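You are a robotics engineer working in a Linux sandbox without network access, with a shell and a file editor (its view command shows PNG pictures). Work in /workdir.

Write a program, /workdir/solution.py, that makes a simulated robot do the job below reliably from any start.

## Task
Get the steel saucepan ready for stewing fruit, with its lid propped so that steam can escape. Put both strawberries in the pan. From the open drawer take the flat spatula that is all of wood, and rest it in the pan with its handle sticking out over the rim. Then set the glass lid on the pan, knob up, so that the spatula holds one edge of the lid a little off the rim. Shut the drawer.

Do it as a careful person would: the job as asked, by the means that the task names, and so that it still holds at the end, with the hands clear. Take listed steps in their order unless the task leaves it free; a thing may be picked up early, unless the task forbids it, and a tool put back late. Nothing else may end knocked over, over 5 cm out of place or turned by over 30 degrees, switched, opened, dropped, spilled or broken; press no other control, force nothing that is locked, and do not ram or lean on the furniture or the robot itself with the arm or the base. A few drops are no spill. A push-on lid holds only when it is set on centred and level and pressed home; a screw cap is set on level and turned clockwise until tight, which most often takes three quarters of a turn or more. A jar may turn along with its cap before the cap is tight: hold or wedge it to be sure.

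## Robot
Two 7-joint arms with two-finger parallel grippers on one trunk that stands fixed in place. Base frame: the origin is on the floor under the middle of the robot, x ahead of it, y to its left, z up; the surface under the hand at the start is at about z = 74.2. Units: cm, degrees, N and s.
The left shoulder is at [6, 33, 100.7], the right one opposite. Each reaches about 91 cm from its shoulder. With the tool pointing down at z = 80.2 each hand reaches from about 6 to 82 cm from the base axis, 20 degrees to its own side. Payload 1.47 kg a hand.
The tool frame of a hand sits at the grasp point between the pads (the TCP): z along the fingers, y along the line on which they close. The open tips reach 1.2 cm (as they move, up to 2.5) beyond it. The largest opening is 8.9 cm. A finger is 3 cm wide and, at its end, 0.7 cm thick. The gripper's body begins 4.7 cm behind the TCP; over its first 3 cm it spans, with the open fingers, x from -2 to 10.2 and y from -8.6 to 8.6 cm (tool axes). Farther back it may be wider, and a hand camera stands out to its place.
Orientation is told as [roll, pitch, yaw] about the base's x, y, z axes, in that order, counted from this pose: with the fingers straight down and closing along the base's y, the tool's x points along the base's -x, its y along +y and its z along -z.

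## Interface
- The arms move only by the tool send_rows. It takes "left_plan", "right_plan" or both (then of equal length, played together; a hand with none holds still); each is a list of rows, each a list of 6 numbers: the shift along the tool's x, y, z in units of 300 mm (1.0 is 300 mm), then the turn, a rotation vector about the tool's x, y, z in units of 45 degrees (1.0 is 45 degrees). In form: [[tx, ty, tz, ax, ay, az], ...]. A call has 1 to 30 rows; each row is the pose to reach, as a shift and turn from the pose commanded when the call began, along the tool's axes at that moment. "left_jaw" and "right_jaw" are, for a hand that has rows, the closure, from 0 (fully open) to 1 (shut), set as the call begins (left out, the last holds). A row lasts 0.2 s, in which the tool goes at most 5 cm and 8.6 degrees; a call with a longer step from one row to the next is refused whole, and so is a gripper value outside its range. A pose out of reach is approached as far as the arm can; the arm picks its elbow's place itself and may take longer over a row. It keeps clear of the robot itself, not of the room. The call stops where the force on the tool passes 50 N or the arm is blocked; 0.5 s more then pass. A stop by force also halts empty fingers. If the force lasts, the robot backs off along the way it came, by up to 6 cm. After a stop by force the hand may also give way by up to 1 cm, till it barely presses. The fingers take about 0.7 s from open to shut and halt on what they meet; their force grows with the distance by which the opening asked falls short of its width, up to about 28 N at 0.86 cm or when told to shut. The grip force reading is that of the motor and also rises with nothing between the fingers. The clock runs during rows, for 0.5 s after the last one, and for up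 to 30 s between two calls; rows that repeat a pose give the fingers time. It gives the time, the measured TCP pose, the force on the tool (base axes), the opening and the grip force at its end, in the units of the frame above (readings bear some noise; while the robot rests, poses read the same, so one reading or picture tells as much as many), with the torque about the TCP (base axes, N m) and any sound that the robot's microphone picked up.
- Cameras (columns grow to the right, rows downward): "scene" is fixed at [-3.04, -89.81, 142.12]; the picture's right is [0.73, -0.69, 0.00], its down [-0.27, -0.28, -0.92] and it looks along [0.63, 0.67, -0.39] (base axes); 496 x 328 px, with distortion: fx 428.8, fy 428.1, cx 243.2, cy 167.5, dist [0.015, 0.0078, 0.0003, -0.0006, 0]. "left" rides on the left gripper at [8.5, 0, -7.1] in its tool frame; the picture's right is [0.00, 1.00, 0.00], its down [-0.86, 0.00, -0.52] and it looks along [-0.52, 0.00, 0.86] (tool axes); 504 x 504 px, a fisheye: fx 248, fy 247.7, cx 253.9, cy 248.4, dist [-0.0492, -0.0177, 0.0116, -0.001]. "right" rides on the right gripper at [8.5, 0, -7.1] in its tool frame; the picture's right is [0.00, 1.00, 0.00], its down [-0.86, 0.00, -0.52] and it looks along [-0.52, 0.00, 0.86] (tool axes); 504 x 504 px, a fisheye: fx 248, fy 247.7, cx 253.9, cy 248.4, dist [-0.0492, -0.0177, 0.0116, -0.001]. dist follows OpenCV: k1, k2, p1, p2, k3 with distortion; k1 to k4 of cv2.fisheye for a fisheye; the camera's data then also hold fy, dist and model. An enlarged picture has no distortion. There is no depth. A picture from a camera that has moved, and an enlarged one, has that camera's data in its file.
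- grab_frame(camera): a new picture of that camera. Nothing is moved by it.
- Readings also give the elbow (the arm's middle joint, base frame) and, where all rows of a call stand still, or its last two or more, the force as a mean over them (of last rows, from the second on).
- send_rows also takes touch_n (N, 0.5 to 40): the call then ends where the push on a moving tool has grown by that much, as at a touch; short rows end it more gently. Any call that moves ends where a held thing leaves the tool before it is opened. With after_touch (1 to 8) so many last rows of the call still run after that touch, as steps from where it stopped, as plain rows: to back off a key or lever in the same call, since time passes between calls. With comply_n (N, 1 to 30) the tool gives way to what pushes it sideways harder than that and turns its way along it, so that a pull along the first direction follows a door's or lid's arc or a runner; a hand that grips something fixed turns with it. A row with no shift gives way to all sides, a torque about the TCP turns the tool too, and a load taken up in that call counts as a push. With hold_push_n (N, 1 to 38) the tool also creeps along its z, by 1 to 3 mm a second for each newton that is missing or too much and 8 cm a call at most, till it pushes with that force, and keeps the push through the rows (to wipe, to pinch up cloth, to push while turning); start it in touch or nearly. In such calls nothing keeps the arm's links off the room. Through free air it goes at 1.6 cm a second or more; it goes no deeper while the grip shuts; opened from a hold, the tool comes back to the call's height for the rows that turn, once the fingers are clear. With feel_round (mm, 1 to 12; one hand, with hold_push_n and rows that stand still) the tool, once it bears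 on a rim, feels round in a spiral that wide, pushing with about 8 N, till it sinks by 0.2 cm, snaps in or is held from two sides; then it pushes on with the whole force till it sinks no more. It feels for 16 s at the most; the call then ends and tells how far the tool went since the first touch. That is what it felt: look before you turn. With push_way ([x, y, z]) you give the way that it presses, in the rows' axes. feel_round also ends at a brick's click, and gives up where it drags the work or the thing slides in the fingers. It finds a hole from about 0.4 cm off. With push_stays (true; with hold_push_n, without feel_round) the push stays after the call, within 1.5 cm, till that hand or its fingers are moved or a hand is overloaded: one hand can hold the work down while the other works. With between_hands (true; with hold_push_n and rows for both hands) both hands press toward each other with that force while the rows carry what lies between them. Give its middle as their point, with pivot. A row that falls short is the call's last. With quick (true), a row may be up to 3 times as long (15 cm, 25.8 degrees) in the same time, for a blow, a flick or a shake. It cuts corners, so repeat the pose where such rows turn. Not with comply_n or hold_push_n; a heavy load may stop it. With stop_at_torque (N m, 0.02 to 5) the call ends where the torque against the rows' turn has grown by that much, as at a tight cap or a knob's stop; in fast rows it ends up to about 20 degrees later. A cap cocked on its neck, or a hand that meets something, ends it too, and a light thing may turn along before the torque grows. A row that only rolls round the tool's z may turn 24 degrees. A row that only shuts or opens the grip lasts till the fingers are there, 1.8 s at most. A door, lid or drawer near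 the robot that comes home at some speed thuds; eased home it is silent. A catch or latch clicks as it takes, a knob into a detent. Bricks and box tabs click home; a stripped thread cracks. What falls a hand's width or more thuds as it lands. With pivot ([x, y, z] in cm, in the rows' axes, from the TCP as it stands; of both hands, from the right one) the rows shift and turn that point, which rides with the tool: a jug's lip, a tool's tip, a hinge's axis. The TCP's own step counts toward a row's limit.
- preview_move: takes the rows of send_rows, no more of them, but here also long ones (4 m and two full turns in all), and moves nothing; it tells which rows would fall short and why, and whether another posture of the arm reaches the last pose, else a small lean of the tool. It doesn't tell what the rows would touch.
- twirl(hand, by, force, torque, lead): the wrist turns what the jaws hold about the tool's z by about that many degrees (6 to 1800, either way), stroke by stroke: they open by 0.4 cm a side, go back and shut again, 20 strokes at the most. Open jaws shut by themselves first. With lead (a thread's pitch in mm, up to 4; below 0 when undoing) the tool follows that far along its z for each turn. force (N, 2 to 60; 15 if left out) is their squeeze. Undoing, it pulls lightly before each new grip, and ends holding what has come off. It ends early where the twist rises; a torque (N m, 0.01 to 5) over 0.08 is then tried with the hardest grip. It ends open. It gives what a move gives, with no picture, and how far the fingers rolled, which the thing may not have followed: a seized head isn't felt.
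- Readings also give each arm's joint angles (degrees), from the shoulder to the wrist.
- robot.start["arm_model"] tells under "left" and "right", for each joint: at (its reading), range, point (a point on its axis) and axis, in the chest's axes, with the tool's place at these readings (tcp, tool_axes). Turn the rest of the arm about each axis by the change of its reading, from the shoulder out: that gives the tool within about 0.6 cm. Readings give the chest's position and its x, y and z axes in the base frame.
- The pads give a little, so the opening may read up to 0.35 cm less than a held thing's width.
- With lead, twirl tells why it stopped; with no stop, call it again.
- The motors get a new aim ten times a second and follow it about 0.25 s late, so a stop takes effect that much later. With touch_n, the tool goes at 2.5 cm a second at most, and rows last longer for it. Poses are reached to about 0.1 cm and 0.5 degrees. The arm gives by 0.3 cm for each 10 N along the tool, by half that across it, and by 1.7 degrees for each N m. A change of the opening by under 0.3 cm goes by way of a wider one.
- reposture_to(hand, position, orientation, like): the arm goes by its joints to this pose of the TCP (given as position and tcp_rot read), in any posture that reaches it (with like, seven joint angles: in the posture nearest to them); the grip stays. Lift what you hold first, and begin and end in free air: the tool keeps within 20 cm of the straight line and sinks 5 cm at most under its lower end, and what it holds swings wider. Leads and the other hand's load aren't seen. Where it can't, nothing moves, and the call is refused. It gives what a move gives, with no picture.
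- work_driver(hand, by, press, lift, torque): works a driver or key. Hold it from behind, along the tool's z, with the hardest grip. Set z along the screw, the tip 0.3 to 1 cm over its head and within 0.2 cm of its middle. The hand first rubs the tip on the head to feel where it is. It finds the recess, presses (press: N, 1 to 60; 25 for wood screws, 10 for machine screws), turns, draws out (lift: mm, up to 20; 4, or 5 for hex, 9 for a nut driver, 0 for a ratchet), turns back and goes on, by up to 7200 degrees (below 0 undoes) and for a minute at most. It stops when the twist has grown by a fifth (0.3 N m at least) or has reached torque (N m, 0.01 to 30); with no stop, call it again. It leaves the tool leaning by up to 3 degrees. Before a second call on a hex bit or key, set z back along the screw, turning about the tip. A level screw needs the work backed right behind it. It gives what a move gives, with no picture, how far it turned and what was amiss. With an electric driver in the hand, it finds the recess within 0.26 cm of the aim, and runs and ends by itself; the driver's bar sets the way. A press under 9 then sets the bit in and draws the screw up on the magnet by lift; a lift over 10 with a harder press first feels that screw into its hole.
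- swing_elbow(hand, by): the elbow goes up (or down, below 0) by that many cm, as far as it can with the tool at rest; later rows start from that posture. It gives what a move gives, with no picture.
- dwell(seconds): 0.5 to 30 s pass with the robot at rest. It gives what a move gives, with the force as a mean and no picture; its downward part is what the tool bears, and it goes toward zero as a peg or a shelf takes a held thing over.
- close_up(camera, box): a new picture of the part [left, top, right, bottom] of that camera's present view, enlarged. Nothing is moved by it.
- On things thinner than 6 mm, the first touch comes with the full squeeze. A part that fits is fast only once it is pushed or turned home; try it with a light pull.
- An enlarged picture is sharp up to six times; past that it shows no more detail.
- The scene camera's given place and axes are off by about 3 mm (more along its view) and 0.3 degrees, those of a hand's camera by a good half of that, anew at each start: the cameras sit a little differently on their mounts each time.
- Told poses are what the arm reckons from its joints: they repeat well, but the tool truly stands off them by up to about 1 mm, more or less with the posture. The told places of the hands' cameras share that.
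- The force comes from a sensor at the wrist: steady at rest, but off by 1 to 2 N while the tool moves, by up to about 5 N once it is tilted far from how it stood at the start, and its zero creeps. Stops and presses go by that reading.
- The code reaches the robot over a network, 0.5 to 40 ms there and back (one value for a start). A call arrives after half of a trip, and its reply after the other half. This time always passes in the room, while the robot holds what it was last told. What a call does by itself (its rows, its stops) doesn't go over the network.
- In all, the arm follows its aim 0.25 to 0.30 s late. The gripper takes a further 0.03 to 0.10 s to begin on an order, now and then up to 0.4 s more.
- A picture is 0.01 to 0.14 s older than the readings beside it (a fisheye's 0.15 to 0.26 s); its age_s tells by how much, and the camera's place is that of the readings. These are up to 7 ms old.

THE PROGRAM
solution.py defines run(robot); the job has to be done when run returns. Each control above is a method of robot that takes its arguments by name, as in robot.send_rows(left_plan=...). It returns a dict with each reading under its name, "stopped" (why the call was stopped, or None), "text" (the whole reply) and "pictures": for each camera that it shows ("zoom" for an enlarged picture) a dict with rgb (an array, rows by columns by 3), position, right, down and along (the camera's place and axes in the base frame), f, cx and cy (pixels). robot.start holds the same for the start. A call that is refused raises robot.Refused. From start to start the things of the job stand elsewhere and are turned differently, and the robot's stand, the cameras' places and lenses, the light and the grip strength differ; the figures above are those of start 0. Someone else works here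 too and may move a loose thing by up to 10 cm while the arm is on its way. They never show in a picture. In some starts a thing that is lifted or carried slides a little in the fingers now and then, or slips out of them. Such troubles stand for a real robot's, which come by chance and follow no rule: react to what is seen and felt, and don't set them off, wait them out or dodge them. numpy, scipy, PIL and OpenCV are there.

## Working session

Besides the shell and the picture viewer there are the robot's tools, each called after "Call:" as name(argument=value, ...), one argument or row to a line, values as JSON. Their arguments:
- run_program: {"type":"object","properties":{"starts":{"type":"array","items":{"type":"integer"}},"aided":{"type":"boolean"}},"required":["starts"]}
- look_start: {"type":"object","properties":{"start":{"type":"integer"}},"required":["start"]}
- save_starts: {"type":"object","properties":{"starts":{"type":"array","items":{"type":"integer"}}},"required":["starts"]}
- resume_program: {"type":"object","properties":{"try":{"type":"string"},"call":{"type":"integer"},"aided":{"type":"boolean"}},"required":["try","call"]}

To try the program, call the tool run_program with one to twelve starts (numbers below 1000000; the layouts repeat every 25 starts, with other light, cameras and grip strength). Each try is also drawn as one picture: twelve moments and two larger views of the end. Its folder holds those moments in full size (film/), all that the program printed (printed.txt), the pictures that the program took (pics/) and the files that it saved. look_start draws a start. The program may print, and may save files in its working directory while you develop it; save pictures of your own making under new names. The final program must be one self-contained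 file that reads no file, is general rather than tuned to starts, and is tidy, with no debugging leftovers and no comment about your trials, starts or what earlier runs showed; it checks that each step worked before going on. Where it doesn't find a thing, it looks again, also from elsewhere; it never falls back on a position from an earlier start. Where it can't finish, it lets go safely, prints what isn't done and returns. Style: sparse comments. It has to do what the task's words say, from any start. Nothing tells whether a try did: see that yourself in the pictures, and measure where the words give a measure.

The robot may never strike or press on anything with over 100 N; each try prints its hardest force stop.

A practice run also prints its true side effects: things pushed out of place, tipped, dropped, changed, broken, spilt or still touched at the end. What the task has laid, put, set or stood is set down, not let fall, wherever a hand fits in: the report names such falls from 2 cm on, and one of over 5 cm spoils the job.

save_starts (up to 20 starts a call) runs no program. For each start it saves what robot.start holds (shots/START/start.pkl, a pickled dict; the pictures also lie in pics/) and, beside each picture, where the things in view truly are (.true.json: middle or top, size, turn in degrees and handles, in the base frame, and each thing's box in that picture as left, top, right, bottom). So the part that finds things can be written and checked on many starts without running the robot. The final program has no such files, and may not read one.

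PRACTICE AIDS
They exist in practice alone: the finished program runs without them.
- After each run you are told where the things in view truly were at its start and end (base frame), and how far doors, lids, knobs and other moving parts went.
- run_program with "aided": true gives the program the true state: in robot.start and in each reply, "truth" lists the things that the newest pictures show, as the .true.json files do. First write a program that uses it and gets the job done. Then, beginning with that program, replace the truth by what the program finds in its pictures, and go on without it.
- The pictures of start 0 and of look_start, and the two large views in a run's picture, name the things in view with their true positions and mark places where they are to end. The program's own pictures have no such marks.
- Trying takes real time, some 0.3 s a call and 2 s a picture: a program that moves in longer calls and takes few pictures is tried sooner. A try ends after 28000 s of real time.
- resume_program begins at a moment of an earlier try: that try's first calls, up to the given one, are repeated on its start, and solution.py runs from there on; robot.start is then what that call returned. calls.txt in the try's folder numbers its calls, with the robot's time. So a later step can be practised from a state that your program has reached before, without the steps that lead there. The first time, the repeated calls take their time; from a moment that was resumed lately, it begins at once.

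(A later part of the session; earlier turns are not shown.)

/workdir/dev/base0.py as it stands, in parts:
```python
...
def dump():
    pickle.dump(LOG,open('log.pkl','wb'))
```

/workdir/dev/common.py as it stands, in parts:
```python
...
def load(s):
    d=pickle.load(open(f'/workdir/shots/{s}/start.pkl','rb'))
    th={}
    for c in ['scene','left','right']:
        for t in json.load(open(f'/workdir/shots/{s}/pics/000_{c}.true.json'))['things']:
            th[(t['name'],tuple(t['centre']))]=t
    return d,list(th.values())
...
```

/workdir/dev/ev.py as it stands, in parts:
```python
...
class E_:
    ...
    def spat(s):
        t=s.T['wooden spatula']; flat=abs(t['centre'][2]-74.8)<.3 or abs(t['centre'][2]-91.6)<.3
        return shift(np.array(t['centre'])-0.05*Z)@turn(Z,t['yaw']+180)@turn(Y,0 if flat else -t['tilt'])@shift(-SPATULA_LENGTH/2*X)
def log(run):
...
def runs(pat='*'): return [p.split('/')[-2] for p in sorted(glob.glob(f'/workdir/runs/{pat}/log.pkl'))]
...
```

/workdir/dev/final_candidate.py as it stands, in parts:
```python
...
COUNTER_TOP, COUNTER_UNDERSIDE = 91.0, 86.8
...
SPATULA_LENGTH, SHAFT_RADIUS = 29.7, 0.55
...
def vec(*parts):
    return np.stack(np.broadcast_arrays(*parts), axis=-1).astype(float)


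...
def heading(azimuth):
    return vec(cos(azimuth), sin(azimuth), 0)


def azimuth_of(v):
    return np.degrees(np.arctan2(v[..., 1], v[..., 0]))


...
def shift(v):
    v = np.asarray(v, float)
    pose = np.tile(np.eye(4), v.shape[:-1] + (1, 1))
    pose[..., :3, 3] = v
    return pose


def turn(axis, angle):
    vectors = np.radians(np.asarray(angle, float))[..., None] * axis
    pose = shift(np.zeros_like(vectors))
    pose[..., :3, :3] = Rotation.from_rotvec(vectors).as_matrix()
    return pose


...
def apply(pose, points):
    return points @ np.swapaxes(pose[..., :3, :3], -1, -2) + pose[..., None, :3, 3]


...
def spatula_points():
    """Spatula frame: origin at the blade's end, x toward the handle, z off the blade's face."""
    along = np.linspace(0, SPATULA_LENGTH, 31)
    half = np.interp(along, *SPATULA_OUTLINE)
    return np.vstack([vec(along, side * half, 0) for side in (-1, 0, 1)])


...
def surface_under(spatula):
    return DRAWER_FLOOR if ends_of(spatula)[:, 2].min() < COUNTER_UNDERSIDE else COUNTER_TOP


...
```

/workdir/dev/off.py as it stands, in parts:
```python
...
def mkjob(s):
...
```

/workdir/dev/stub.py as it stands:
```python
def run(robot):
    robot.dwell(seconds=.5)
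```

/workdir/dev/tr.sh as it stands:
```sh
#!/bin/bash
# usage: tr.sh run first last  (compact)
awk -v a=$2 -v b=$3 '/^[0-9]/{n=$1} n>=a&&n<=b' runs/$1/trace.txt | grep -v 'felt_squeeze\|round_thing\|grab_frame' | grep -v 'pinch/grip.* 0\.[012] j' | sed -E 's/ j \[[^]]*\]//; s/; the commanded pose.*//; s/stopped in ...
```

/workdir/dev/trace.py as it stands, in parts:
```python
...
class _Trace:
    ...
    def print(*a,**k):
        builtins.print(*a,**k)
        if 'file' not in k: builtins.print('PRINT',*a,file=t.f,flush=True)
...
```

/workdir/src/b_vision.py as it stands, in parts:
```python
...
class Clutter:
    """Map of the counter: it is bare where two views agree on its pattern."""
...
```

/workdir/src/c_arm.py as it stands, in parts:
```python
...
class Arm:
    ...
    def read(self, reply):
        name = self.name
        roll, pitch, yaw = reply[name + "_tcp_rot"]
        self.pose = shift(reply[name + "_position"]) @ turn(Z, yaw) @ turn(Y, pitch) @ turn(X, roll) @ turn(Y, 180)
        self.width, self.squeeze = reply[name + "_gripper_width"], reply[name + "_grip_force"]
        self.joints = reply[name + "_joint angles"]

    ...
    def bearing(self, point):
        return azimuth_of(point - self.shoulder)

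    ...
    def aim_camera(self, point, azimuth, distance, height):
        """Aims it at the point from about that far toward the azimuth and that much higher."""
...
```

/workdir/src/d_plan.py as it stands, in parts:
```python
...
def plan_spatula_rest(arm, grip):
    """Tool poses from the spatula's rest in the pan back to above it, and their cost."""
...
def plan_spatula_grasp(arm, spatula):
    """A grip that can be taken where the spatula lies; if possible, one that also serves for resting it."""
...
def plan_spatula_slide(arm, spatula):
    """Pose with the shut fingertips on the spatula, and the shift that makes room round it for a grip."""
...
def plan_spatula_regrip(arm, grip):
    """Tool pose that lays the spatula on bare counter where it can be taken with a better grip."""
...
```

Call:
run_program(
  starts=[139,140,148,164,165,173,190,215],
  aided=true,
)

```text
start 139: the program ran to its end; ended at 331 s after 245 calls; force stops 0; side effects: none; picture: runs/052_start139/film.png
truly, at the start (base frame, cm): strawberry middle [78.3, 39.8, 92.6], turned -47.0 degrees; saucepan middle [72.5, -13.9, 95.9], turned -32.0 degrees; strawberry middle [76.3, 48.1, 92.3], turned -18.0 degrees; wooden spatula middle [50.6, -26.2, 74.8], turned -178.0 degrees; centre top drawer middle [50.7, -0.7, 76.5], slid to 30.0 (shut 0.0, open 46.0); saucepan lid middle [69.2, -52.7, 93.9], turned 3.0 degrees
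truly, at the end (base frame, cm): strawberry middle [66.1, -14.0, 93.2], turned -85.0 degrees; saucepan middle [72.5, -13.9, 95.9], turned -32.0 degrees; strawberry middle [66.7, -10.4, 92.8], turned -66.0 degrees; wooden spatula middle [70.4, -7.9, 99.0], turned -161.0 degrees; centre top drawer middle [80.7, -0.7, 76.5], slid to -0.0 (shut 0.0, open 46.0); saucepan lid middle [65.4, -9.4, 103.4], turned 43.0 degrees
truly, parts that move: centre top drawer slides from 0 (shut) to 460 (open) mm: 300 at the start, -0 to 300 on the way, -0 at the end; kitchen scale tare button slides from 0 (shut) to 2 (open) mm: -0 at the start, -0 to -0 on the way, -0 at the end; left top drawer slides from 0 (shut) to 460 (open) mm: 0 at the start, 0 to 0 on the way, 0 at the end; blender speed dial turns from 0 (shut) to 120 (open) degrees: 0 at the start, 0 to 0 on the way, 0 at the end; portable cooktop heat dial turns from 210 (shut) to 0 (open) degrees: 210 at the start, 210 to 210 on the way, 210 at the end; dial turns from 0 (shut) to 355 (open) degrees: 0 at the start, 0 to 0 on the way, 0 at the end; wide top drawer slides from 0 (shut) to 460 (open) mm: 0 at the start, 0 to 0 on the way, 0 at the end; middle drawer slides from 0 (shut) to 460 (open) mm: 0 at the start, 0 to 0 on the way, 0 at the end
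Done.

start 140: the program ran to its end; ended at 346 s after 257 calls; force stops 0; side effects: none; picture: runs/052_start140/film.png
truly, at the start (base frame, cm): strawberry middle [64.4, 59.8, 92.6], turned -118.0 degrees; saucepan middle [67.7, 21.1, 95.9], turned -79.0 degrees; strawberry middle [78.3, 47.3, 92.3], turned -152.0 degrees; wooden spatula middle [44.7, -21.3, 74.8], turned -174.0 degrees; centre top drawer middle [45.7, 9.3, 76.5], slid to 30.0 (shut 0.0, open 46.0); saucepan lid middle [68.5, -22.3, 93.9], turned -154.0 degrees
truly, at the end (base frame, cm): strawberry middle [64.5, 29.2, 93.1], turned 177.0 degrees; saucepan middle [67.7, 21.1, 95.9], turned -79.0 degrees; strawberry middle [68.5, 27.2, 92.8], turned 143.0 degrees; wooden spatula middle [62.9, 25.3, 99.0], turned 52.0 degrees; centre top drawer middle [75.7, 9.3, 76.5], slid to -0.0 (shut 0.0, open 46.0); saucepan lid middle [66.4, 29.3, 103.4], turned -118.0 degrees
truly, parts that move: centre top drawer slides from 0 (shut) to 460 (open) mm: 300 at the start, -0 to 300 on the way, -0 at the end; kitchen scale tare button slides from 0 (shut) to 2 (open) mm: -0 at the start, -0 to -0 on the way, -0 at the end; left top drawer slides from 0 (shut) to 460 (open) mm: 0 at the start, 0 to 0 on the way, 0 at the end; portable cooktop heat dial turns from 210 (shut) to 0 (open) degrees: 210 at the start, 210 to 210 on the way, 210 at the end; blender speed dial turns from 0 (shut) to 120 (open) degrees: 0 at the start, 0 to 0 on the way, 0 at the end; dial turns from 0 (shut) to 355 (open) degrees: 0 at the start, 0 to 0 on the way, 0 at the end; wide top drawer slides from 0 (shut) to 460 (open) mm: 0 at the start, 0 to 0 on the way, 0 at the end; toaster lever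 slides from 0 (shut) to 76 (open) mm: -0 at the start, -0 to -0 on the way, -0 at the end
Done.

start 148: the program ran to its end; ended at 806 s after 614 calls; force stops 0; side effects: none; picture: runs/052_start148/film.png
truly, at the start (base frame, cm): strawberry middle [72.9, 41.9, 92.6], turned -23.0 degrees; saucepan middle [72.6, -2.8, 95.9], turned 87.0 degrees; strawberry middle [81.1, 48.9, 92.3], turned -57.0 degrees; wooden spatula middle [58.6, -34.6, 74.8], turned -173.0 degrees; centre top drawer middle [55.7, -5.7, 76.5], slid to 30.0 (shut 0.0, open 46.0); saucepan lid middle [80.6, -54.4, 93.9], turned -78.0 degrees
truly, at the end (base frame, cm): strawberry middle [74.7, -13.5, 92.6], turned -59.0 degrees; saucepan middle [72.6, -2.8, 95.9], turned 87.0 degrees; strawberry middle [68.1, -10.9, 92.8], turned 3.0 degrees; wooden spatula middle [59.1, -26.4, 74.8], turned -178.0 degrees; centre top drawer middle [55.9, -5.7, 76.5], slid to 29.83 (shut 0.0, open 46.0); saucepan lid middle [80.6, -54.4, 93.9], turned -78.0 degrees
truly, parts that move: centre top drawer slides from 0 (shut) to 460 (open) mm: 300 at the start, 298.3 to 300 on the way, 298.3 at the end; kitchen scale tare button slides from 0 (shut) to 2 (open) mm: -0 at the start, -0 to -0 on the way, -0 at the end; left top drawer slides from 0 (shut) to 460 (open) mm: 0 at the start, 0 to 0 on the way, 0 at the end; portable cooktop heat dial turns from 210 (shut) to 0 (open) degrees: 210 at the start, 210 to 210 on the way, 210 at the end; blender speed dial turns from 0 (shut) to 120 (open) degrees: 0 at the start, 0 to 0 on the way, 0 at the end; dial turns from 0 (shut) to 355 (open) degrees: 0 at the start, 0 to 0 on the way, 0 at the end
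rest_spatula: no room to change the grip on the spatula
rest_spatula: no room to change the grip on the spatula
rest_spatula: no room to change the grip on the spatula
rest_spatula: no room to change the grip on the spatula
rest_spatula: no room to change the grip on the spatula
rest_spatula: no room to change the grip on the spatula
rest_spatula: the spatula could not be gripped
rest_spatula: no grip on the spatula
Not done: spatula resting in the pan; lid propped on the spatula; drawer shut

start 164: the program ran to its end; ended at 301 s after 221 calls; force stops 0; side effects: none; picture: runs/052_start164/film.png
truly, at the start (base frame, cm): strawberry middle [78.3, 39.8, 92.6], turned -47.0 degrees; saucepan middle [72.5, -13.9, 95.9], turned -32.0 degrees; strawberry middle [76.3, 48.1, 92.3], turned -18.0 degrees; wooden spatula middle [50.6, -26.2, 74.8], turned -178.0 degrees; centre top drawer middle [50.7, -0.7, 76.5], slid to 30.0 (shut 0.0, open 46.0); saucepan lid middle [69.2, -52.7, 93.9], turned 3.0 degrees
truly, at the end (base frame, cm): strawberry middle [66.3, -14.5, 93.1], turned -91.0 degrees; saucepan middle [72.5, -13.9, 95.9], turned -32.0 degrees; strawberry middle [66.7, -10.5, 92.8], turned -68.0 degrees; wooden spatula middle [70.3, -7.9, 99.0], turned -160.0 degrees; centre top drawer middle [80.7, -0.7, 76.5], slid to -0.0 (shut 0.0, open 46.0); saucepan lid middle [65.5, -9.4, 103.5], turned 42.0 degrees
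truly, parts that move: centre top drawer slides from 0 (shut) to 460 (open) mm: 300 at the start, -0 to 300 on the way, -0 at the end; kitchen scale tare button slides from 0 (shut) to 2 (open) mm: -0 at the start, -0 to -0 on the way, -0 at the end; blender speed dial turns from 0 (shut) to 120 (open) degrees: 0 at the start, 0 to 0 on the way, 0 at the end; left top drawer slides from 0 (shut) to 460 (open) mm: 0 at the start, 0 to 0 on the way, 0 at the end; dial turns from 0 (shut) to 355 (open) degrees: 0 at the start, 0 to 0 on the way, 0 at the end; portable cooktop heat dial turns from 210 (shut) to 0 (open) degrees: 210 at the start, 210 to 210 on the way, 210 at the end; wide top drawer slides from 0 (shut) to 460 (open) mm: 0 at the start, 0 to 0 on the way, 0 at the end; middle drawer slides from 0 (shut) to 460 (open) mm: 0 at the start, 0 to 0 on the way, 0 at the end
Done.

start 165: the program ran to its end; ended at 480 s after 409 calls; force stops 0; side effects: saucepan was pushed out of place; picture: runs/052_start165/film.png
truly, at the start (base frame, cm): strawberry middle [64.4, 59.8, 92.6], turned -118.0 degrees; saucepan middle [67.7, 21.1, 95.9], turned -79.0 degrees; strawberry middle [78.3, 47.3, 92.3], turned -152.0 degrees; wooden spatula middle [44.8, -21.3, 74.8], turned -174.0 degrees; centre top drawer middle [45.7, 9.3, 76.5], slid to 30.0 (shut 0.0, open 46.0); saucepan lid middle [68.5, -22.3, 93.9], turned -154.0 degrees
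truly, at the end (base frame, cm): saucepan middle [63.0, 25.1, 95.9], turned -83.0 degrees; strawberry middle [64.6, 31.6, 92.8], turned 150.0 degrees; wooden spatula middle [59.0, 27.8, 99.9], turned 58.0 degrees; centre top drawer middle [75.7, 9.3, 76.5], slid to -0.0 (shut 0.0, open 46.0); saucepan lid middle [62.0, 33.6, 103.4], turned -115.0 degrees
truly, parts that move: centre top drawer slides from 0 (shut) to 460 (open) mm: 300 at the start, -0 to 300 on the way, -0 at the end; kitchen scale tare button slides from 0 (shut) to 2 (open) mm: -0 at the start, -0 to -0 on the way, -0 at the end; left top drawer slides from 0 (shut) to 460 (open) mm: 0 at the start, 0 to 0 on the way, 0 at the end; blender speed dial turns from 0 (shut) to 120 (open) degrees: 0 at the start, 0 to 0 on the way, 0 at the end; portable cooktop heat dial turns from 210 (shut) to 0 (open) degrees: 210 at the start, 210 to 210 on the way, 210 at the end; dial turns from 0 (shut) to 355 (open) degrees: 0 at the start, 0 to 0 on the way, 0 at the end; wide top drawer slides from 0 (shut) to 460 (open) mm: 0 at the start, 0 to 0 on the way, 0 at the end; toaster cancel button slides from 0 (shut) to 2 (open) mm: -0 at the start, -0 to -0 on the way, -0 at the end
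rest_spatula: the spatula does not rest in the pan
rest_spatula: the pan has been moved
rest_spatula: no grip on the spatula
Done.

start 173: the program ran to its end; ended at 396 s after 292 calls; force stops 0; side effects: none; picture: runs/052_start173/film.png
truly, at the start (base frame, cm): strawberry middle [72.9, 41.9, 92.6], turned -23.0 degrees; saucepan middle [72.6, -2.8, 95.9], turned 87.0 degrees; strawberry middle [81.1, 48.9, 92.3], turned -57.0 degrees; wooden spatula middle [58.6, -34.6, 74.8], turned -173.0 degrees; centre top drawer middle [55.7, -5.7, 76.5], slid to 30.0 (shut 0.0, open 46.0); saucepan lid middle [80.6, -54.4, 93.9], turned -78.0 degrees
truly, at the end (base frame, cm): strawberry middle [74.5, -14.0, 92.6], turned -53.0 degrees; saucepan middle [72.6, -2.8, 95.9], turned 87.0 degrees; strawberry middle [71.5, -11.3, 92.8], turned 60.0 degrees; wooden spatula middle [76.9, -9.5, 98.9], turned -160.0 degrees; centre top drawer middle [85.7, -5.7, 76.5], slid to -0.0 (shut 0.0, open 46.0); saucepan lid middle [71.8, -11.3, 103.3], turned -44.0 degrees
truly, parts that move: centre top drawer slides from 0 (shut) to 460 (open) mm: 300 at the start, -0 to 300 on the way, -0 at the end; kitchen scale tare button slides from 0 (shut) to 2 (open) mm: -0 at the start, -0 to -0 on the way, -0 at the end; left top drawer slides from 0 (shut) to 460 (open) mm: 0 at the start, 0 to 0 on the way, 0 at the end; portable cooktop heat dial turns from 210 (shut) to 0 (open) degrees: 210 at the start, 210 to 210 on the way, 210 at the end; blender speed dial turns from 0 (shut) to 120 (open) degrees: 0 at the start, 0 to 0 on the way, 0 at the end; dial turns from 0 (shut) to 355 (open) degrees: 0 at the start, 0 to 0 on the way, 0 at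 the end; toaster lever slides from 0 (shut) to 76 (open) mm: -0 at the start, -0 to -0 on the way, -0 at the end; toaster cancel button slides from 0 (shut) to 2 (open) mm: -0 at the start, -0 to -0 on the way, -0 at the end
Done.

start 190: the program ran to its end; ended at 508 s after 398 calls; force stops 0; side effects: saucepan was pushed out of place; picture: runs/052_start190/film.png
truly, at the start (base frame, cm): strawberry middle [64.4, 59.8, 92.6], turned -118.0 degrees; saucepan middle [67.7, 21.1, 95.9], turned -79.0 degrees; strawberry middle [78.3, 47.3, 92.3], turned -152.0 degrees; wooden spatula middle [44.7, -21.3, 74.8], turned -174.0 degrees; centre top drawer middle [45.7, 9.3, 76.5], slid to 30.0 (shut 0.0, open 46.0); saucepan lid middle [68.5, -22.3, 93.9], turned -154.0 degrees
truly, at the end (base frame, cm): strawberry middle [60.0, 34.7, 92.6], turned -176.0 degrees; saucepan middle [65.1, 27.5, 95.9], turned -62.0 degrees; strawberry middle [64.0, 33.9, 92.8], turned 158.0 degrees; wooden spatula middle [57.9, 30.9, 98.9], turned 50.0 degrees; centre top drawer middle [75.7, 9.3, 76.5], slid to -0.0 (shut 0.0, open 46.0); saucepan lid middle [61.3, 35.0, 103.4], turned -113.0 degrees
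truly, parts that move: centre top drawer slides from 0 (shut) to 460 (open) mm: 300 at the start, -0 to 300 on the way, -0 at the end; kitchen scale tare button slides from 0 (shut) to 2 (open) mm: -0 at the start, -0 to -0 on the way, -0 at the end; left top drawer slides from 0 (shut) to 460 (open) mm: 0 at the start, 0 to 0 on the way, 0 at the end; blender speed dial turns from 0 (shut) to 120 (open) degrees: 0 at the start, 0 to 0 on the way, 0 at the end; portable cooktop heat dial turns from 210 (shut) to 0 (open) degrees: 210 at the start, 210 to 210 on the way, 210 at the end; dial turns from 0 (shut) to 355 (open) degrees: 0 at the start, 0 to 0 on the way, 0 at the end; wide top drawer slides from 0 (shut) to 460 (open) mm: 0 at the start, 0 to 0 on the way, 0 at the end; toaster cancel button slides from 0 (shut) to 2 (open) mm: -0 at the start, -0 to -0 on the way, -0 at the end
rest_spatula: the right hand lost what it held
rest_spatula: the pan has been moved
rest_spatula: the spatula does not rest in the pan
Done.

start 215: the program ran to its end; ended at 406 s after 318 calls; force stops 0; side effects: none; picture: runs/052_start215/film.png
truly, at the start (base frame, cm): strawberry middle [64.4, 59.8, 92.6], turned -118.0 degrees; saucepan middle [67.7, 21.1, 95.9], turned -79.0 degrees; strawberry middle [78.3, 47.3, 92.3], turned -152.0 degrees; wooden spatula middle [44.7, -21.3, 74.8], turned -174.0 degrees; centre top drawer middle [45.7, 9.3, 76.5], slid to 30.0 (shut 0.0, open 46.0); saucepan lid middle [68.5, -22.3, 93.9], turned -154.0 degrees
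truly, at the end (base frame, cm): strawberry middle [64.9, 29.4, 92.6], turned 167.0 degrees; saucepan middle [67.7, 21.1, 95.9], turned -79.0 degrees; strawberry middle [68.6, 27.6, 92.8], turned 139.0 degrees; wooden spatula middle [62.9, 25.3, 99.0], turned 50.0 degrees; centre top drawer middle [75.7, 9.3, 76.5], slid to -0.0 (shut 0.0, open 46.0); saucepan lid middle [66.4, 29.6, 103.3], turned -118.0 degrees
truly, parts that move: centre top drawer slides from 0 (shut) to 460 (open) mm: 300 at the start, -0 to 300 on the way, -0 at the end; kitchen scale tare button slides from 0 (shut) to 2 (open) mm: -0 at the start, -0 to -0 on the way, -0 at the end; left top drawer slides from 0 (shut) to 460 (open) mm: 0 at the start, 0 to 0 on the way, 0 at the end; blender speed dial turns from 0 (shut) to 120 (open) degrees: 0 at the start, 0 to 0 on the way, 0 at the end; portable cooktop heat dial turns from 210 (shut) to 0 (open) degrees: 210 at the start, 210 to 210 on the way, 210 at the end; dial turns from 0 (shut) to 355 (open) degrees: 0 at the start, 0 to 0 on the way, 0 at the end; toaster browning dial turns from 0 (shut) to 250 (open) degrees: 100 at the start, 100 to 100 on the way, 100 at the end; wide top drawer slides from 0 (shut) to 460 (open) mm: 0 at the start, 0 to 0 on the way, 0 at the end
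rest_spatula: the right hand lost what it held
Done.
```

```bash
cd /workdir; n=$(grep -n -m1 "PRINT" runs/052_start165/trace.txt | cut -d: -f1); c=$(head -$n runs/052_start165/trace.txt | grep -o '^[0-9]*' | tail -1); echo $c; dev/tr.sh 052_start165 $((c-42)) $((c+2)) 175
```

```text
208
166 t213 close_on_spatula/move r [38.8,-17.2,76.7] -0,0,-178 w 2.61 0.1
  SEE spatula_again [44.4,-17.2,74.8] az1 el0 tilt0 | 0.63 0.52
169 t215 close_on_spatula/grip r [38.8,-17.2,76.7] -0,-0,-178 w 1.13 28.2
  TRUE spat [44.6,-17.2,74.8] -179.0 19
170 t220 lift_spatula/move r [30.7,-16.4,101.4] 0,-14,-179 w 1.13 28.1
  TRUE spat [35.8,-16.4,98.1] -179.0 24
172 t226 lay_spatula_down/T r [62.2,-62.0,97.6] 0,-0,-84 w 1.07 27.8
  TRUE spat [61.6,-56.4,95.7] -84.0 20
173 t230 lay_spatula_down/feel r [62.2,-62.0,93.5] 0,-0,-84 w 1.07 28.3 STOP13 touch
  TRUE spat [61.7,-56.4,91.6] -84.0 19
174 t231 let_go/grip r [62.2,-62.0,93.5] 0,-0,-84 w 2.81 0.0
175 t232 back_off/move r [62.2,-62.0,99.4] 0,-0,-84 w 2.81 0.0
177 t236 aim_camera/T r [49.7,-51.3,113.5] 0,29,157 w 2.81 0.1
  SEE flat_spatula [61.5,-56.2,91.6] az96 el0 tilt0 | 0.60
181 t241 close_on_spatula/T r [59.5,-38.5,99.8] -0,50,95 w 2.61 0.0
  SEE spatula_again [61.5,-55.8,91.6] az96 el0 tilt0 | 0.65 0.45
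184 t245 close_on_spatula/feel r [59.8,-41.1,94.8] 0,50,96 w 2.61 0.0
185 t247 close_on_spatula/feel r [59.9,-41.8,93.7] 0,50,96 w 2.64 0.3 STOP8 touch
186 t248 close_on_spatula/move r [60.0,-41.8,93.7] 0,50,96 w 2.64 0.0
  SEE spatula_again [61.5,-56.0,91.6] az96 el0 tilt0 | 0.59 0.50
189 t250 close_on_spatula/grip r [60.0,-41.8,93.8] -0,50,95 F [1.2,0.0,2.9] w 1.65 27.6
  TRUE spat [61.6,-56.4,91.6] -84.0 9
190 t252 lift_spatula/move r [59.8,-40.9,97.5] 0,49,95 w 1.65 28.2
  TRUE spat [61.5,-55.5,94.9] -84.0 10
192 t258 rest_spatula/T r [51.8,11.9,108.9] 0,42,-130 F [2.5,-0.6,-0.5] w 1.8 27.8
  TRUE spat [64.2,17.1,101.7] 22.0 21
  SEE ooks_the_same 1.0 | 0.92
  SEE grip [28.9,0.1,2.2] az-180 el50 tilt50 | 0.07 0.18
198 t262 rest_spatula/T r [51.8,12.1,108.9] 0,42,-130 F [2.8,-0.4,-0.4] w 1.8 28.2
199 t263 rest_spatula/move r [53.6,14.2,109.8] 0,28,-129 w 1.8 27.7
  TRUE spat [65.3,18.4,101.4] 20.0 26
200 t266 rest_spatula/feel r [55.5,16.4,109.1] 0,18,-130 w 1.77 28.1 STOP15 touch
  TRUE spat [66.9,19.9,100.2] 19.0 28
201 t268 let_go/grip r [55.5,16.5,109.1] -0,18,-129 w 3.04 0.0
  TRUE spat [67.8,20.4,99.3] 19.0 33
202 t269 withdraw/move r [55.5,16.4,115.1] 0,27,-129 w 3.04 0.0
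204 t270 aim_camera/T r [62.0,16.2,113.3] -15,37,-140 w 3.04 0.1
  SEE pan [66.1,29.2,91.0] | 0.54 0.46
  SEE resting_spatula None | 0.14
PRINT rest_spatula: the spatula does not rest in the pan
210 t274 aim_camera/T r [62.1,16.0,113.3] -15,37,-140 w 3.04 0.0
```

```bash
cd /workdir; dev/tr.sh 052_start165 211 262 150 | grep -v "aim_camera" | cut -c1-130; echo ------190; n=$(grep -n -m1 "PRINT" runs/052_start190/trace.txt | cut -d: -f1); c=$(head -$n runs/052_start190/trace.txt | grep -o '^[0-9]*' | tail -1);  dev/tr.sh 052_start190 $((c-4)) $((c+52)) 150 | grep -v aim_camera | cut -c1-130
```

```text
  SEE pan [66.1,29.1,91.0] | 0.49 0.44
  SEE resting_spatula None | 0.14
  SEE flat_spatula None | 0.23
  SEE stray_spatula [67.8,20.3,99.5] az-161 el10 tilt10 | 0.51
232 t289 close_on_spatula/T r [52.4,14.8,110.7] -0,39,-160 w 2.64 0.1
  SEE spatula_again [67.7,20.5,99.5] az-160 el10 tilt10 | 0.57 0.48
235 t294 close_on_spatula/feel r [54.6,15.7,105.4] -0,39,-159 w 2.64 0.1
236 t296 close_on_spatula/feel r [55.2,15.9,103.7] -0,39,-159 w 2.64 0.0
  SEE spatula_again [67.6,20.3,99.5] az-160 el10 tilt10 | 0.58 0.49
239 t298 close_on_spatula/grip r [55.2,15.9,103.7] -0,39,-159 w 1.16 28.0
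  TRUE spat [67.8,20.4,99.2] 19.0 74
240 t299 lift_spatula/move r [54.5,15.6,107.6] -0,39,-160 F [2.2,0.2,-1.2] w 1.13 28.5
  TRUE spat [66.2,19.8,100.4] 20.0 72
242 t301 rest_spatula/T r [51.8,11.8,108.4] -0,42,-130 F [3.1,-0.2,-0.8] w 1.19 27.8
  TRUE sb3.4 [60.9,33.5,92.6] 161.0 36
  TRUE saucepan17.8 [63.0,25.1,95.9] -83.0 0
  TRUE sb3.2 [64.6,31.6,92.8] 150.0 21
  TRUE spat [61.0,20.6,101.4] 43.0 78
  SEE ooks_the_same 0.0 | 0.14
PRINT rest_spatula: the pan has been moved
248 t305 recover/T r [54.5,15.6,107.6] -0,39,-159 w 1.16 28.5
  TRUE spat [65.9,20.0,99.9] 21.0 72
249 t307 recover/feel r [54.9,15.7,105.3] -0,39,-159 w 1.13 27.7 STOP7 touch
  TRUE spat [67.2,20.3,99.9] 20.0 70
250 t308 let_go/grip r [54.9,15.7,105.3] -0,39,-159 w 2.44 0.1
  TRUE spat [67.4,20.2,99.1] 20.0 77
  SEE pan None | 0.25 0.09
  SEE pan [62.0,33.3,91.0] | 0.43 0.39 0.32 0.07 0.22 0.13
  SEE pan [62.0,33.3,91.0] | 0.47 0.42 0.21 0.05 0.17 0.04
  SEE pan_handle -82.0 | 0.45
  SEE resting_spatula None | 0.13
------190
198 t265 close_on_spatula/grip r [60.3,-42.4,93.9] -0,49,96 w 1.61 28.3
  TRUE spat [61.9,-56.5,91.6] -84.0 11
199 t266 lift_spatula/move r [60.2,-41.4,97.7] -0,49,96 w 1.61 27.6
  TRUE spat [61.8,-55.3,93.4] -84.0 14
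201 t272 rest_spatula/T r [53.2,3.7,108.8] 2,42,-149 w 0.0 23.5 STOP25 left-tool
  TRUE spat [62.7,0.6,91.7] -9.0 179
202 t273 T/wait r [53.1,3.6,108.9] 2,42,-149 w 0.0 23.1
  TRUE spat [62.7,0.5,91.6] -9.0 160
PRINT rest_spatula: the right hand lost what it held
203 t274 let_go/grip r [53.1,3.6,108.9] 2,42,-149 w 1.01 0.0
  SEE pan [66.2,29.3,91.0] | 0.52 0.40
  SEE resting_spatula None | 0.13
  SEE flat_spatula [62.8,0.5,91.6] az171 el0 tilt0 | 0.60
  SEE stray_spatula [62.8,0.5,91.5] az171 el-0 tilt0 | 0.63
229 t295 close_on_spatula/T r [45.3,3.3,99.8] -0,50,171 w 2.59 0.0
  SEE spatula_again [62.7,0.4,91.6] az171 el0 tilt0 | 0.65 0.49
232 t300 close_on_spatula/feel r [48.2,2.7,94.8] -0,50,171 w 2.59 0.1
233 t302 close_on_spatula/feel r [49.1,2.7,93.2] -0,50,171 w 2.59 0.1
  SEE spatula_again [62.4,0.4,91.6] az171 el0 tilt0 | 0.64 0.50
236 t304 close_on_spatula/grip r [49.1,2.7,93.3] -0,50,170 w 1.61 27.8
  TRUE spat [62.7,0.6,91.6] -9.0 171
237 t306 lift_spatula/move r [48.0,2.8,97.1] -0,50,170 w 1.61 28.1
  TRUE spat [61.6,0.8,94.5] -9.0 169
239 t309 rest_spatula/T r [51.8,12.1,108.4] 0,43,-130 w 1.68 27.6
  TRUE sb3.4 [60.0,34.6,92.6] -176.0 36
  TRUE saucepan17.8 [65.0,27.4,95.9] -62.0 0
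  TRUE sb3.2 [64.0,33.8,92.8] 158.0 21
  TRUE spat [61.6,20.4,102.2] 41.0 159
  SEE ooks_the_same 0.0 | 0.15
PRINT rest_spatula: the pan has been moved
245 t315 recover/T r [48.1,2.8,97.2] -0,50,170 w 1.61 27.4
  TRUE spat [61.4,0.8,93.3] -9.0 167
246 t318 recover/feel r [49.0,2.5,93.3] -0,49,170 w 1.61 27.8 STOP10 touch
  TRUE spat [62.6,0.5,91.8] -9.0 170
247 t320 let_go/grip r [49.0,2.6,93.3] -0,49,170 w 3.0 0.0
  TRUE spat [62.6,0.6,91.6] -9.0 180
248 t321 withdraw/move r [49.0,2.6,99.3] -0,49,170 w 3.0 0.1
  SEE pan None | 0.13 0.07
```

```bash
cd /workdir; python - <<'E'
import re,glob
D={}
for d in sorted(glob.glob('runs/0[345]*')):
    try: t=open(d+'/trace.txt').read()
    except: continue
    s=int(d.split('start')[1]); g=[]
    for m in re.finditer(r'SEE grip \[(\S+), \S+, \S+\] az(\S+) el(\S+) tilt\S+ \| (\S+) (\S+)',t):
        if float(m[1])>6: g.append('%.0f/%s/%s(%s>%s)'%(float(m[1]),m[2],m[3],m[4][1:],m[5][1:]))
    p=re.search(r'SEE pan \[(\S+), (\S+),',t)
    if g: D.setdefault(s%25,['%.0f,%.0f'%(float(p[1]),float(p[2]))]).append(('R' if 'lay_spatula' in t else '')+g[0])
for k in sorted(D): print(k,*D[k][:5])
E
echo ---148; n=$(grep -n -m1 "PRINT" runs/052_start148/trace.txt | cut -d: -f1); c=$(head -$n runs/052_start148/trace.txt | grep -o '^[0-9]*' | tail -1);  dev/tr.sh 052_start148 $((c-3)) $((c+1)) 130; grep "SEE" runs/052_start148/trace.txt | head -7 | cut -c1-100;  grep -A1 "lay_spatula_down/feel" runs/052_start173/trace.txt | cut -c1-150
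```

```text
0 68,2 R21/180/30(.60>.63) R21/180/30(.61>.63)
1 56,5 24/180/10(.50>.51) 24/-180/9(.43>.54)
2 58,13 24/180/20(.52>.59) 24/-180/23(.23>.55)
3 60,10 27/180/22(.33>.54) 27/180/24(.25>.54)
4 68,6 R21/-180/33(.44>.60) R21/180/35(.56>.62)
5 74,10 R25/180/45(.40>.61) R25/-180/53(.13>.64)
6 77,-3 R25/-180/46(.13>.59) R26/-180/50(.02>.63)
7 62,9 24/-180/24(.21>.58) 24/180/22(.29>.57)
8 69,18 R22/-180/50(.55>.60) R25/180/49(.12>.63)
9 81,-10 R25/180/55(.15>.63)
10 70,19 R24/-180/50(.50>.57)
12 71,17 R25/-180/50(.29>.59)
13 83,-11 R23/-180/50(.59>.61)
14 66,-9 9/0/5(.45>.55) 9/0/5(.47>.53) 9/0/7(.47>.57) 9/0/5(.53>.56)
15 66,29 R29/-180/53(.02>.55) R29/-180/54(.17>.54) R30/-180/51(.43>.60) R29/-180/50(.07>.18)
16 82,0 R29/180/50(.50>.55)
17 61,-14 24/-180/-0(.43>.48)
18 62,-17 22/-180/0(.46>.47) 23/-180/0(.39>.46) 22/180/-0(.49>.51)
19 70,11 R24/180/47(.11>.62)
20 63,-4 24/-180/8(.43>.54) 25/180/10(.50>.52)
21 79,-14 R20/179/50(.57>.62)
22 59,7 27/-180/25(.10>.58) 25/180/19(.29>.56)
23 72,-11 9/0/12(.37>.51)
24 74,8 R25/180/50(.55>.61) R25/-180/55(.12>.65)
---148
  SEE spatula_again [59.7,-28.4,74.8] az2 el0 tilt0 | 0.59 0.63
220 t292 close_on_spatula/grip r [54.0,-28.5,77.1] 0,20,-177 w 1.03 28.3
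  TRUE spat [59.0,-28.2,74.8] -177.0 7
221 t298 lift_spatula/move r [42.5,-28.4,103.7] 0,-0,-177 w 1.03 27.7
  TRUE spat [46.4,-28.2,99.8] -177.0 21
PRINT rest_spatula: no room to change the grip on the spatula
222 t306 recover/feel r [43.9,-28.4,90.7] 0,-0,-178 w 1.03 27.8
  TRUE spat [47.9,-28.3,86.8] -177.0 21
    SEE counter_edge 63.4 | 0.63
    SEE drawer (35.2 -44.5) | 0.31 0.46
    SEE flat_lid [80.8, -53.8, 91.0] az0 el0 tilt0 | 0.41 0.24 0.12 0.07 0.12 0.06
    SEE pan [72.2, -10.8, 91.0] | 0.44 0.34 0.25 0.10 0.24 0.12
    SEE pan_handle 87.0 | 0.54
    SEE berries (([80.8, 48.5, 92.6] 96.9) ([73.3, 42.0, 92.6] 138.3)) | 6.88 8.42
    SEE berries (([80.9, 48.8, 92.6] 127.7) ([73.2, 42.0, 92.6] 159.1)) | 8.58 8.47
```

```bash
cd /workdir; cat dev/stuck.py | head -30; wc -l dev/fake.py dev/off.py dev/stub.py; cat dev/off.py | head -40; sed -n 250,296p src/a_geom.py
```

```text
exec(open('/workdir/dev/off.py').read())
from multiprocessing import Pool
def f(s):
    rng=np.random.default_rng(s); j=mkjob(s); arm=j.right; room=j.room; out=[]
    j.left.aim_camera(room.pan + 9 * Z, arm.bearing(room.pan) + 90, 33, 25)
    mid=j.spat@shift(SPATULA_LENGTH/2*X); n=0
    while n<int(sys.argv[1]):
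        sp=shift(rng.uniform(0,10)*heading(rng.uniform(0,360)))@mid@turn(Z,rng.normal(0,8))@shift(-SPATULA_LENGTH/2*X)
        P=apply(sp,spatula_points())
        if P[:,0].min()<room.front+3.3 or P[:,1].min()<room.end+4.2 or P[:,1].max()>room.end+21: continue
        n+=1; sp0=sp; res='stuck'; t=time.time()
        for k in range(5):
            if plan_spatula_grasp(arm,sp) is not None: res='ok'; break
            r=plan_spatula_slide(arm,sp)
            if r is None: res='noslide'; break
            sp=shift(r[1])@sp
        E=lambda sp:np.round(ends_of(sp)[:,:2]-(room.front,room.end),1).tolist()
        out.append((s,res,k,round(time.time()-t,1),round(room.edge),round(room.end),E(sp0),E(sp)))
    return out
R=sum(Pool(2).map(f,range(25),1),[])
print(len(R),np.unique([r[2] for r in R if r[1]=='ok'],return_counts=True),max(r[3] for r in R))
for r in R:
    if r[1]!='ok': print(*r)
  36 dev/fake.py
  25 dev/off.py
   2 dev/stub.py
  63 total
exec(open('/workdir/dev/ev.py').read())
exec(''.join(open(f'/workdir/src/{f}.py').read() for f in ('c_arm','d_plan','e_job')))
from common import load
class FR:
    class Refused(Exception): pass
    def preview_move(s,**k): return {'text':''}
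def mkjob(s):
    d,th=load(s); r=FR(); r.start=d; j=Job(r); room=j.room
    T={t['name']+(str(t['size'][1]) if t['name']=='strawberry' else ''):t for t in th}
    c=T['centre top drawer']['centre']; room.front=c[0]-20.7; room.end=c[1]-39.1; room.edge=c[0]+7.4
    p=T['saucepan']; room.pan_handle=p['yaw']; room.pan=vec(*p['centre'][:2],COUNTER_TOP)-8.3*heading(p['yaw'])
    room.lid=shift(vec(*T['saucepan lid']['centre'][:2],COUNTER_TOP)); j.T=T
    t=T['wooden spatula']; j.spat=shift(np.array(t['centre'])-0.05*Z)@turn(Z,t['yaw']+180)@shift(-SPATULA_LENGTH/2*X)
    for a in j.arms:
        a.aim=a.pose=a.parking_pose(); a.width=0.5
        def mv(*poses,a=a,**k): a.aim=a.pose=poses[-1]; a.last=poses
        a.move=mv
    return j
def rpy(p,r): return shift(np.array(p,float))@turn(Z,r[2])@turn(Y,r[1])@turn(X,r[0])@turn(Y,180)
def why(arm,goal,n=8):
    points=arm.points(); ends=np.array([arm.aim,goal]); g=arm.clearance(ends,points); print('ends',g,arm.slack(ends))
    for route in list(arm.routes(goal))[::4][:n+6]:
        way=interpolate([arm.aim,*route],1.5,5.0); fe=norm(place_of(way)[:,None]-place_of(ends))
        least=np.minimum(1.2,(g-0.4+0.15*fe).min(axis=1)); d=arm.clearance(way,points)-least
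        print(place_of(route[0]),place_of(route[-2]) if len(route)>1 else '','slack %.1f'%arm.slack(way).min(),'clear %.1f at %d/%d'%(d.min(),d.argmin(),len(d)))
            vars(self).update(before)

    def gap(self, points):
        """Distance to the nearest thing; what things stand on counts as a little lower than it is."""
        far, sunk = 1e3, 0.6
        edge, front, right, left = self.edge, self.front, self.end, self.end + DRAWER_WIDTH
        boxes = [((edge, -far, COUNTER_UNDERSIDE), (far, far, COUNTER_TOP - sunk)),
                 ((edge + 4, -far, DRAWER_WALL_TOP + 0.5), (far, far, COUNTER_UNDERSIDE)),
                 ((front, right, 70), (front + FRONT_THICKNESS, left, DRAWER_FRONT_TOP)),
                 ((front + 1, right + 2.9, 70), (front + 3.2, left - 2.9, DRAWER_WALL_TOP)),
                 ((front + 1, right + 2.9, 70), (far, right + 4.1, DRAWER_WALL_TOP)),
                 ((front + 1, left - 5, 70), (far, left - 2, DRAWER_WALL_TOP)),
                 ((front + 1, right + 2.9, 70), (far, left - 2.9, DRAWER_FLOOR - sunk))]
        if points[..., 2].min() > COUNTER_TOP:
            boxes = boxes[:1] + boxes[2:3]
        gaps = [box_gap(points, *box) for box in boxes]
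        if self.pan is not None:
            out = heading(self.pan_handle)
            gaps.append(tube_gap(points, self.pan, PAN_INNER, PAN_OUTER, COUNTER_TOP, RIM_TOP))
            gaps.append(rod_gap(points, self.pan + 10 * out + 7.6 * Z,
                                self.pan + (PAN_HANDLE_END - 1) * out + 8.8 * Z, 1.3))
        if self.lid is not None:
            lid = place_of(self.lid)
            gaps.append(tube_gap(points, lid, -far, LID_RADIUS, lid[2] - 1, lid[2] + 2.2))
            gaps.append(tube_gap(points, lid, -far, KNOB_RADIUS, lid[2], lid[2] + 5.8))
        if self.spatula is not None:
            tip, neck, end = apply(self.spatula, vec((1.5, 5, SPATULA_LENGTH), 0, 0))
            gaps += [rod_gap(points, neck, end, 0.8), rod_gap(points, tip, neck, 2.0)]
        gaps += [norm(points - berry) - 1.7 for berry in self.berries]
        return np.min(gaps, axis=0)

    def level_gap(self, points):
        """Distance to the pan, its handle and the lid, as seen from above."""
        flat, pan, out = points * (1, 1, 0), self.pan * (1, 1, 0), heading(self.pan_handle)
        gaps = [norm(flat - pan) - PAN_OUTER, rod_gap(flat, pan, pan + PAN_HANDLE_END * out, 1.3)]
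        if self.lid is not None:
            gaps.append(norm(flat - place_of(self.lid) * (1, 1, 0)) - LID_RADIUS)
        return np.min(gaps, axis=0)

    def in_pan(self, point):
        return norm((point - self.pan)[:2]) < PAN_INNER

    def room_at(self, points):
        """Level distance to the other things on the counter."""
        return np.full(points.shape[:-1], 20.0) if self.clutter is None else self.clutter.at(points)
```

```bash
cd /workdir; cat > dev/mkclut.py <<'E'
exec(open('/workdir/dev/off.py').read())
C={}
for r in runs('0[2-5]*')[::-1]:
    s=int(r.split('start')[1])%25
    if s in C: continue
    L=[e for e in log(r) if 'survey/sweep' in e.who][:4]
    if len(L)<4: continue
    room=mkjob(s).room; room.pan=room.lid=None
    C[s]=vars(Clutter([e.view for e in L],room))
pickle.dump(C,open('/workdir/dev/clut.pkl','wb')); print(sorted(C)); print(mkjob(0).robot.start['arm_model']['right']['range'])
E
python dev/mkclut.py; cat > dev/chain.py <<'E'
# offline: whole spatula plan chain, both orientations. usage: chain.py N [v]
exec(open('/workdir/dev/off.py').read())
from multiprocessing import Pool
C=pickle.load(open('/workdir/dev/clut.pkl','rb'))
def name(g):
    lean=np.degrees(np.arcsin(abs(g[0,2]))); return '%.0f/%.0f%s'%((g@shift(vec(-min(lean/15,1.1),0,2)))[0,3],lean,'f' if g[0,0]>0 else '')
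def f(a):
    s,flip=a
    rng=np.random.default_rng(s); j=mkjob(s); arm=j.right; room=j.room; out=[]
    room.clutter=Clutter.__new__(Clutter); vars(room.clutter).update(C[s])
    j.left.aim_camera(room.pan + 9 * Z, arm.bearing(room.pan) + 90, 33, 25)
    mid=j.spat@shift(SPATULA_LENGTH/2*X)@turn(Z,180*flip); n=0; t=time.time()
    while n<int(sys.argv[1]):
        sp=shift(rng.uniform(0,8)*(n>0)*heading(rng.uniform(0,360)))@mid@turn(Z,rng.normal(0,5))@shift(-SPATULA_LENGTH/2*X)
        P=apply(sp,spatula_points())
        if n and (P[:,0].min()<room.front+3.3 or P[:,1].min()<room.end+4.2 or P[:,1].max()>room.end+21): continue
        b=arm.bearing(room.pan)+180
        room.berries=[room.pan+2*Z+rng.uniform(0,4.5)*heading(b+rng.uniform(-130,130)) for _ in (0,1)]
        n+=1; res=[]
        for k in range(5):
            grip=plan_spatula_grasp(arm,sp)
            if grip is not None: break
            r=plan_spatula_slide(arm,sp)
            if r is None: break
            sp=shift(r[1])@sp
        for k in range(4):
            if grip is None: res.append('NOGRIP'); break
            res.append(name(grip))
            way,cost=plan_spatula_rest(arm,grip)
            will_do=cost<10 or way is not None and surface_under(sp)==COUNTER_TOP
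            pose=None if will_do else plan_spatula_regrip(arm,grip)
            if pose is None:
                if way is None: res.append('NOROOM')
                break
            sp=pose@inverse(grip)@shift(rng.normal(0,0.4,3)*(1,1,0)); grip=plan_spatula_grasp(arm,sp)
        else: res.append('LOOP')
        out.append('>'.join(res))
    return '%d%s %.0fs '%(s,'B' if abs(azimuth_of(mid[:3,0]))<90 else 'h',(time.time()-t)/n)+' '.join(out)
if __name__=='__main__':
    R=Pool(2).map(f,[(s,fl) for s in range(25) for fl in (0,1)],1)
    T=' '.join(R); print({k:T.count(k) for k in ('NOGRIP','NOROOM','LOOP','>')})
    print('\n'.join(r for r in R if len(sys.argv)>2 or 'NO' in r or 'LOOP' in r or '28/' in r or '27/' in r))
E
time python dev/chain.py 2
```

```text
[0, 1, 2, 3, 4, 5, 6, 7, 8, 9, 10, 11, 12, 13, 14, 15, 16, 17, 18, 19, 20, 21, 22, 23, 24]
[[-175.0, 175.0], [-116.0, 118.0], [-175.0, 175.0], [-3.0, 181.0], [-175.0, 175.0], [-95.0, 178.0], [-175.0, 175.0]]
{'NOGRIP': 2, 'NOROOM': 4, 'LOOP': 0, '>': 71}
5h 2s 24/0>24/45 28/0>24/45
9h 2s 26/0>23/45 28/0>24/50
9B 2s 9/20f>NOROOM 9/20f>NOROOM
12h 2s 28/0>24/50 28/30>24/50
12B 2s 9/30f>NOROOM 9/0f>24/50
14B 3s 9/5f 9/30f>NOROOM
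14h 1s 23/15 27/10
15B 2s 9/0f>28/50 9/0f>28/50
15h 2s 22/0>28/50 24/0>28/50
16h 2s 24/0>24/50 28/0>24/50
18h 33s NOGRIP 24/0
18B 24s NOGRIP 9/5f
22h 1s 26/15 28/15
real	2m41.726s
user	5m14.331s
sys	0m2.484s
```

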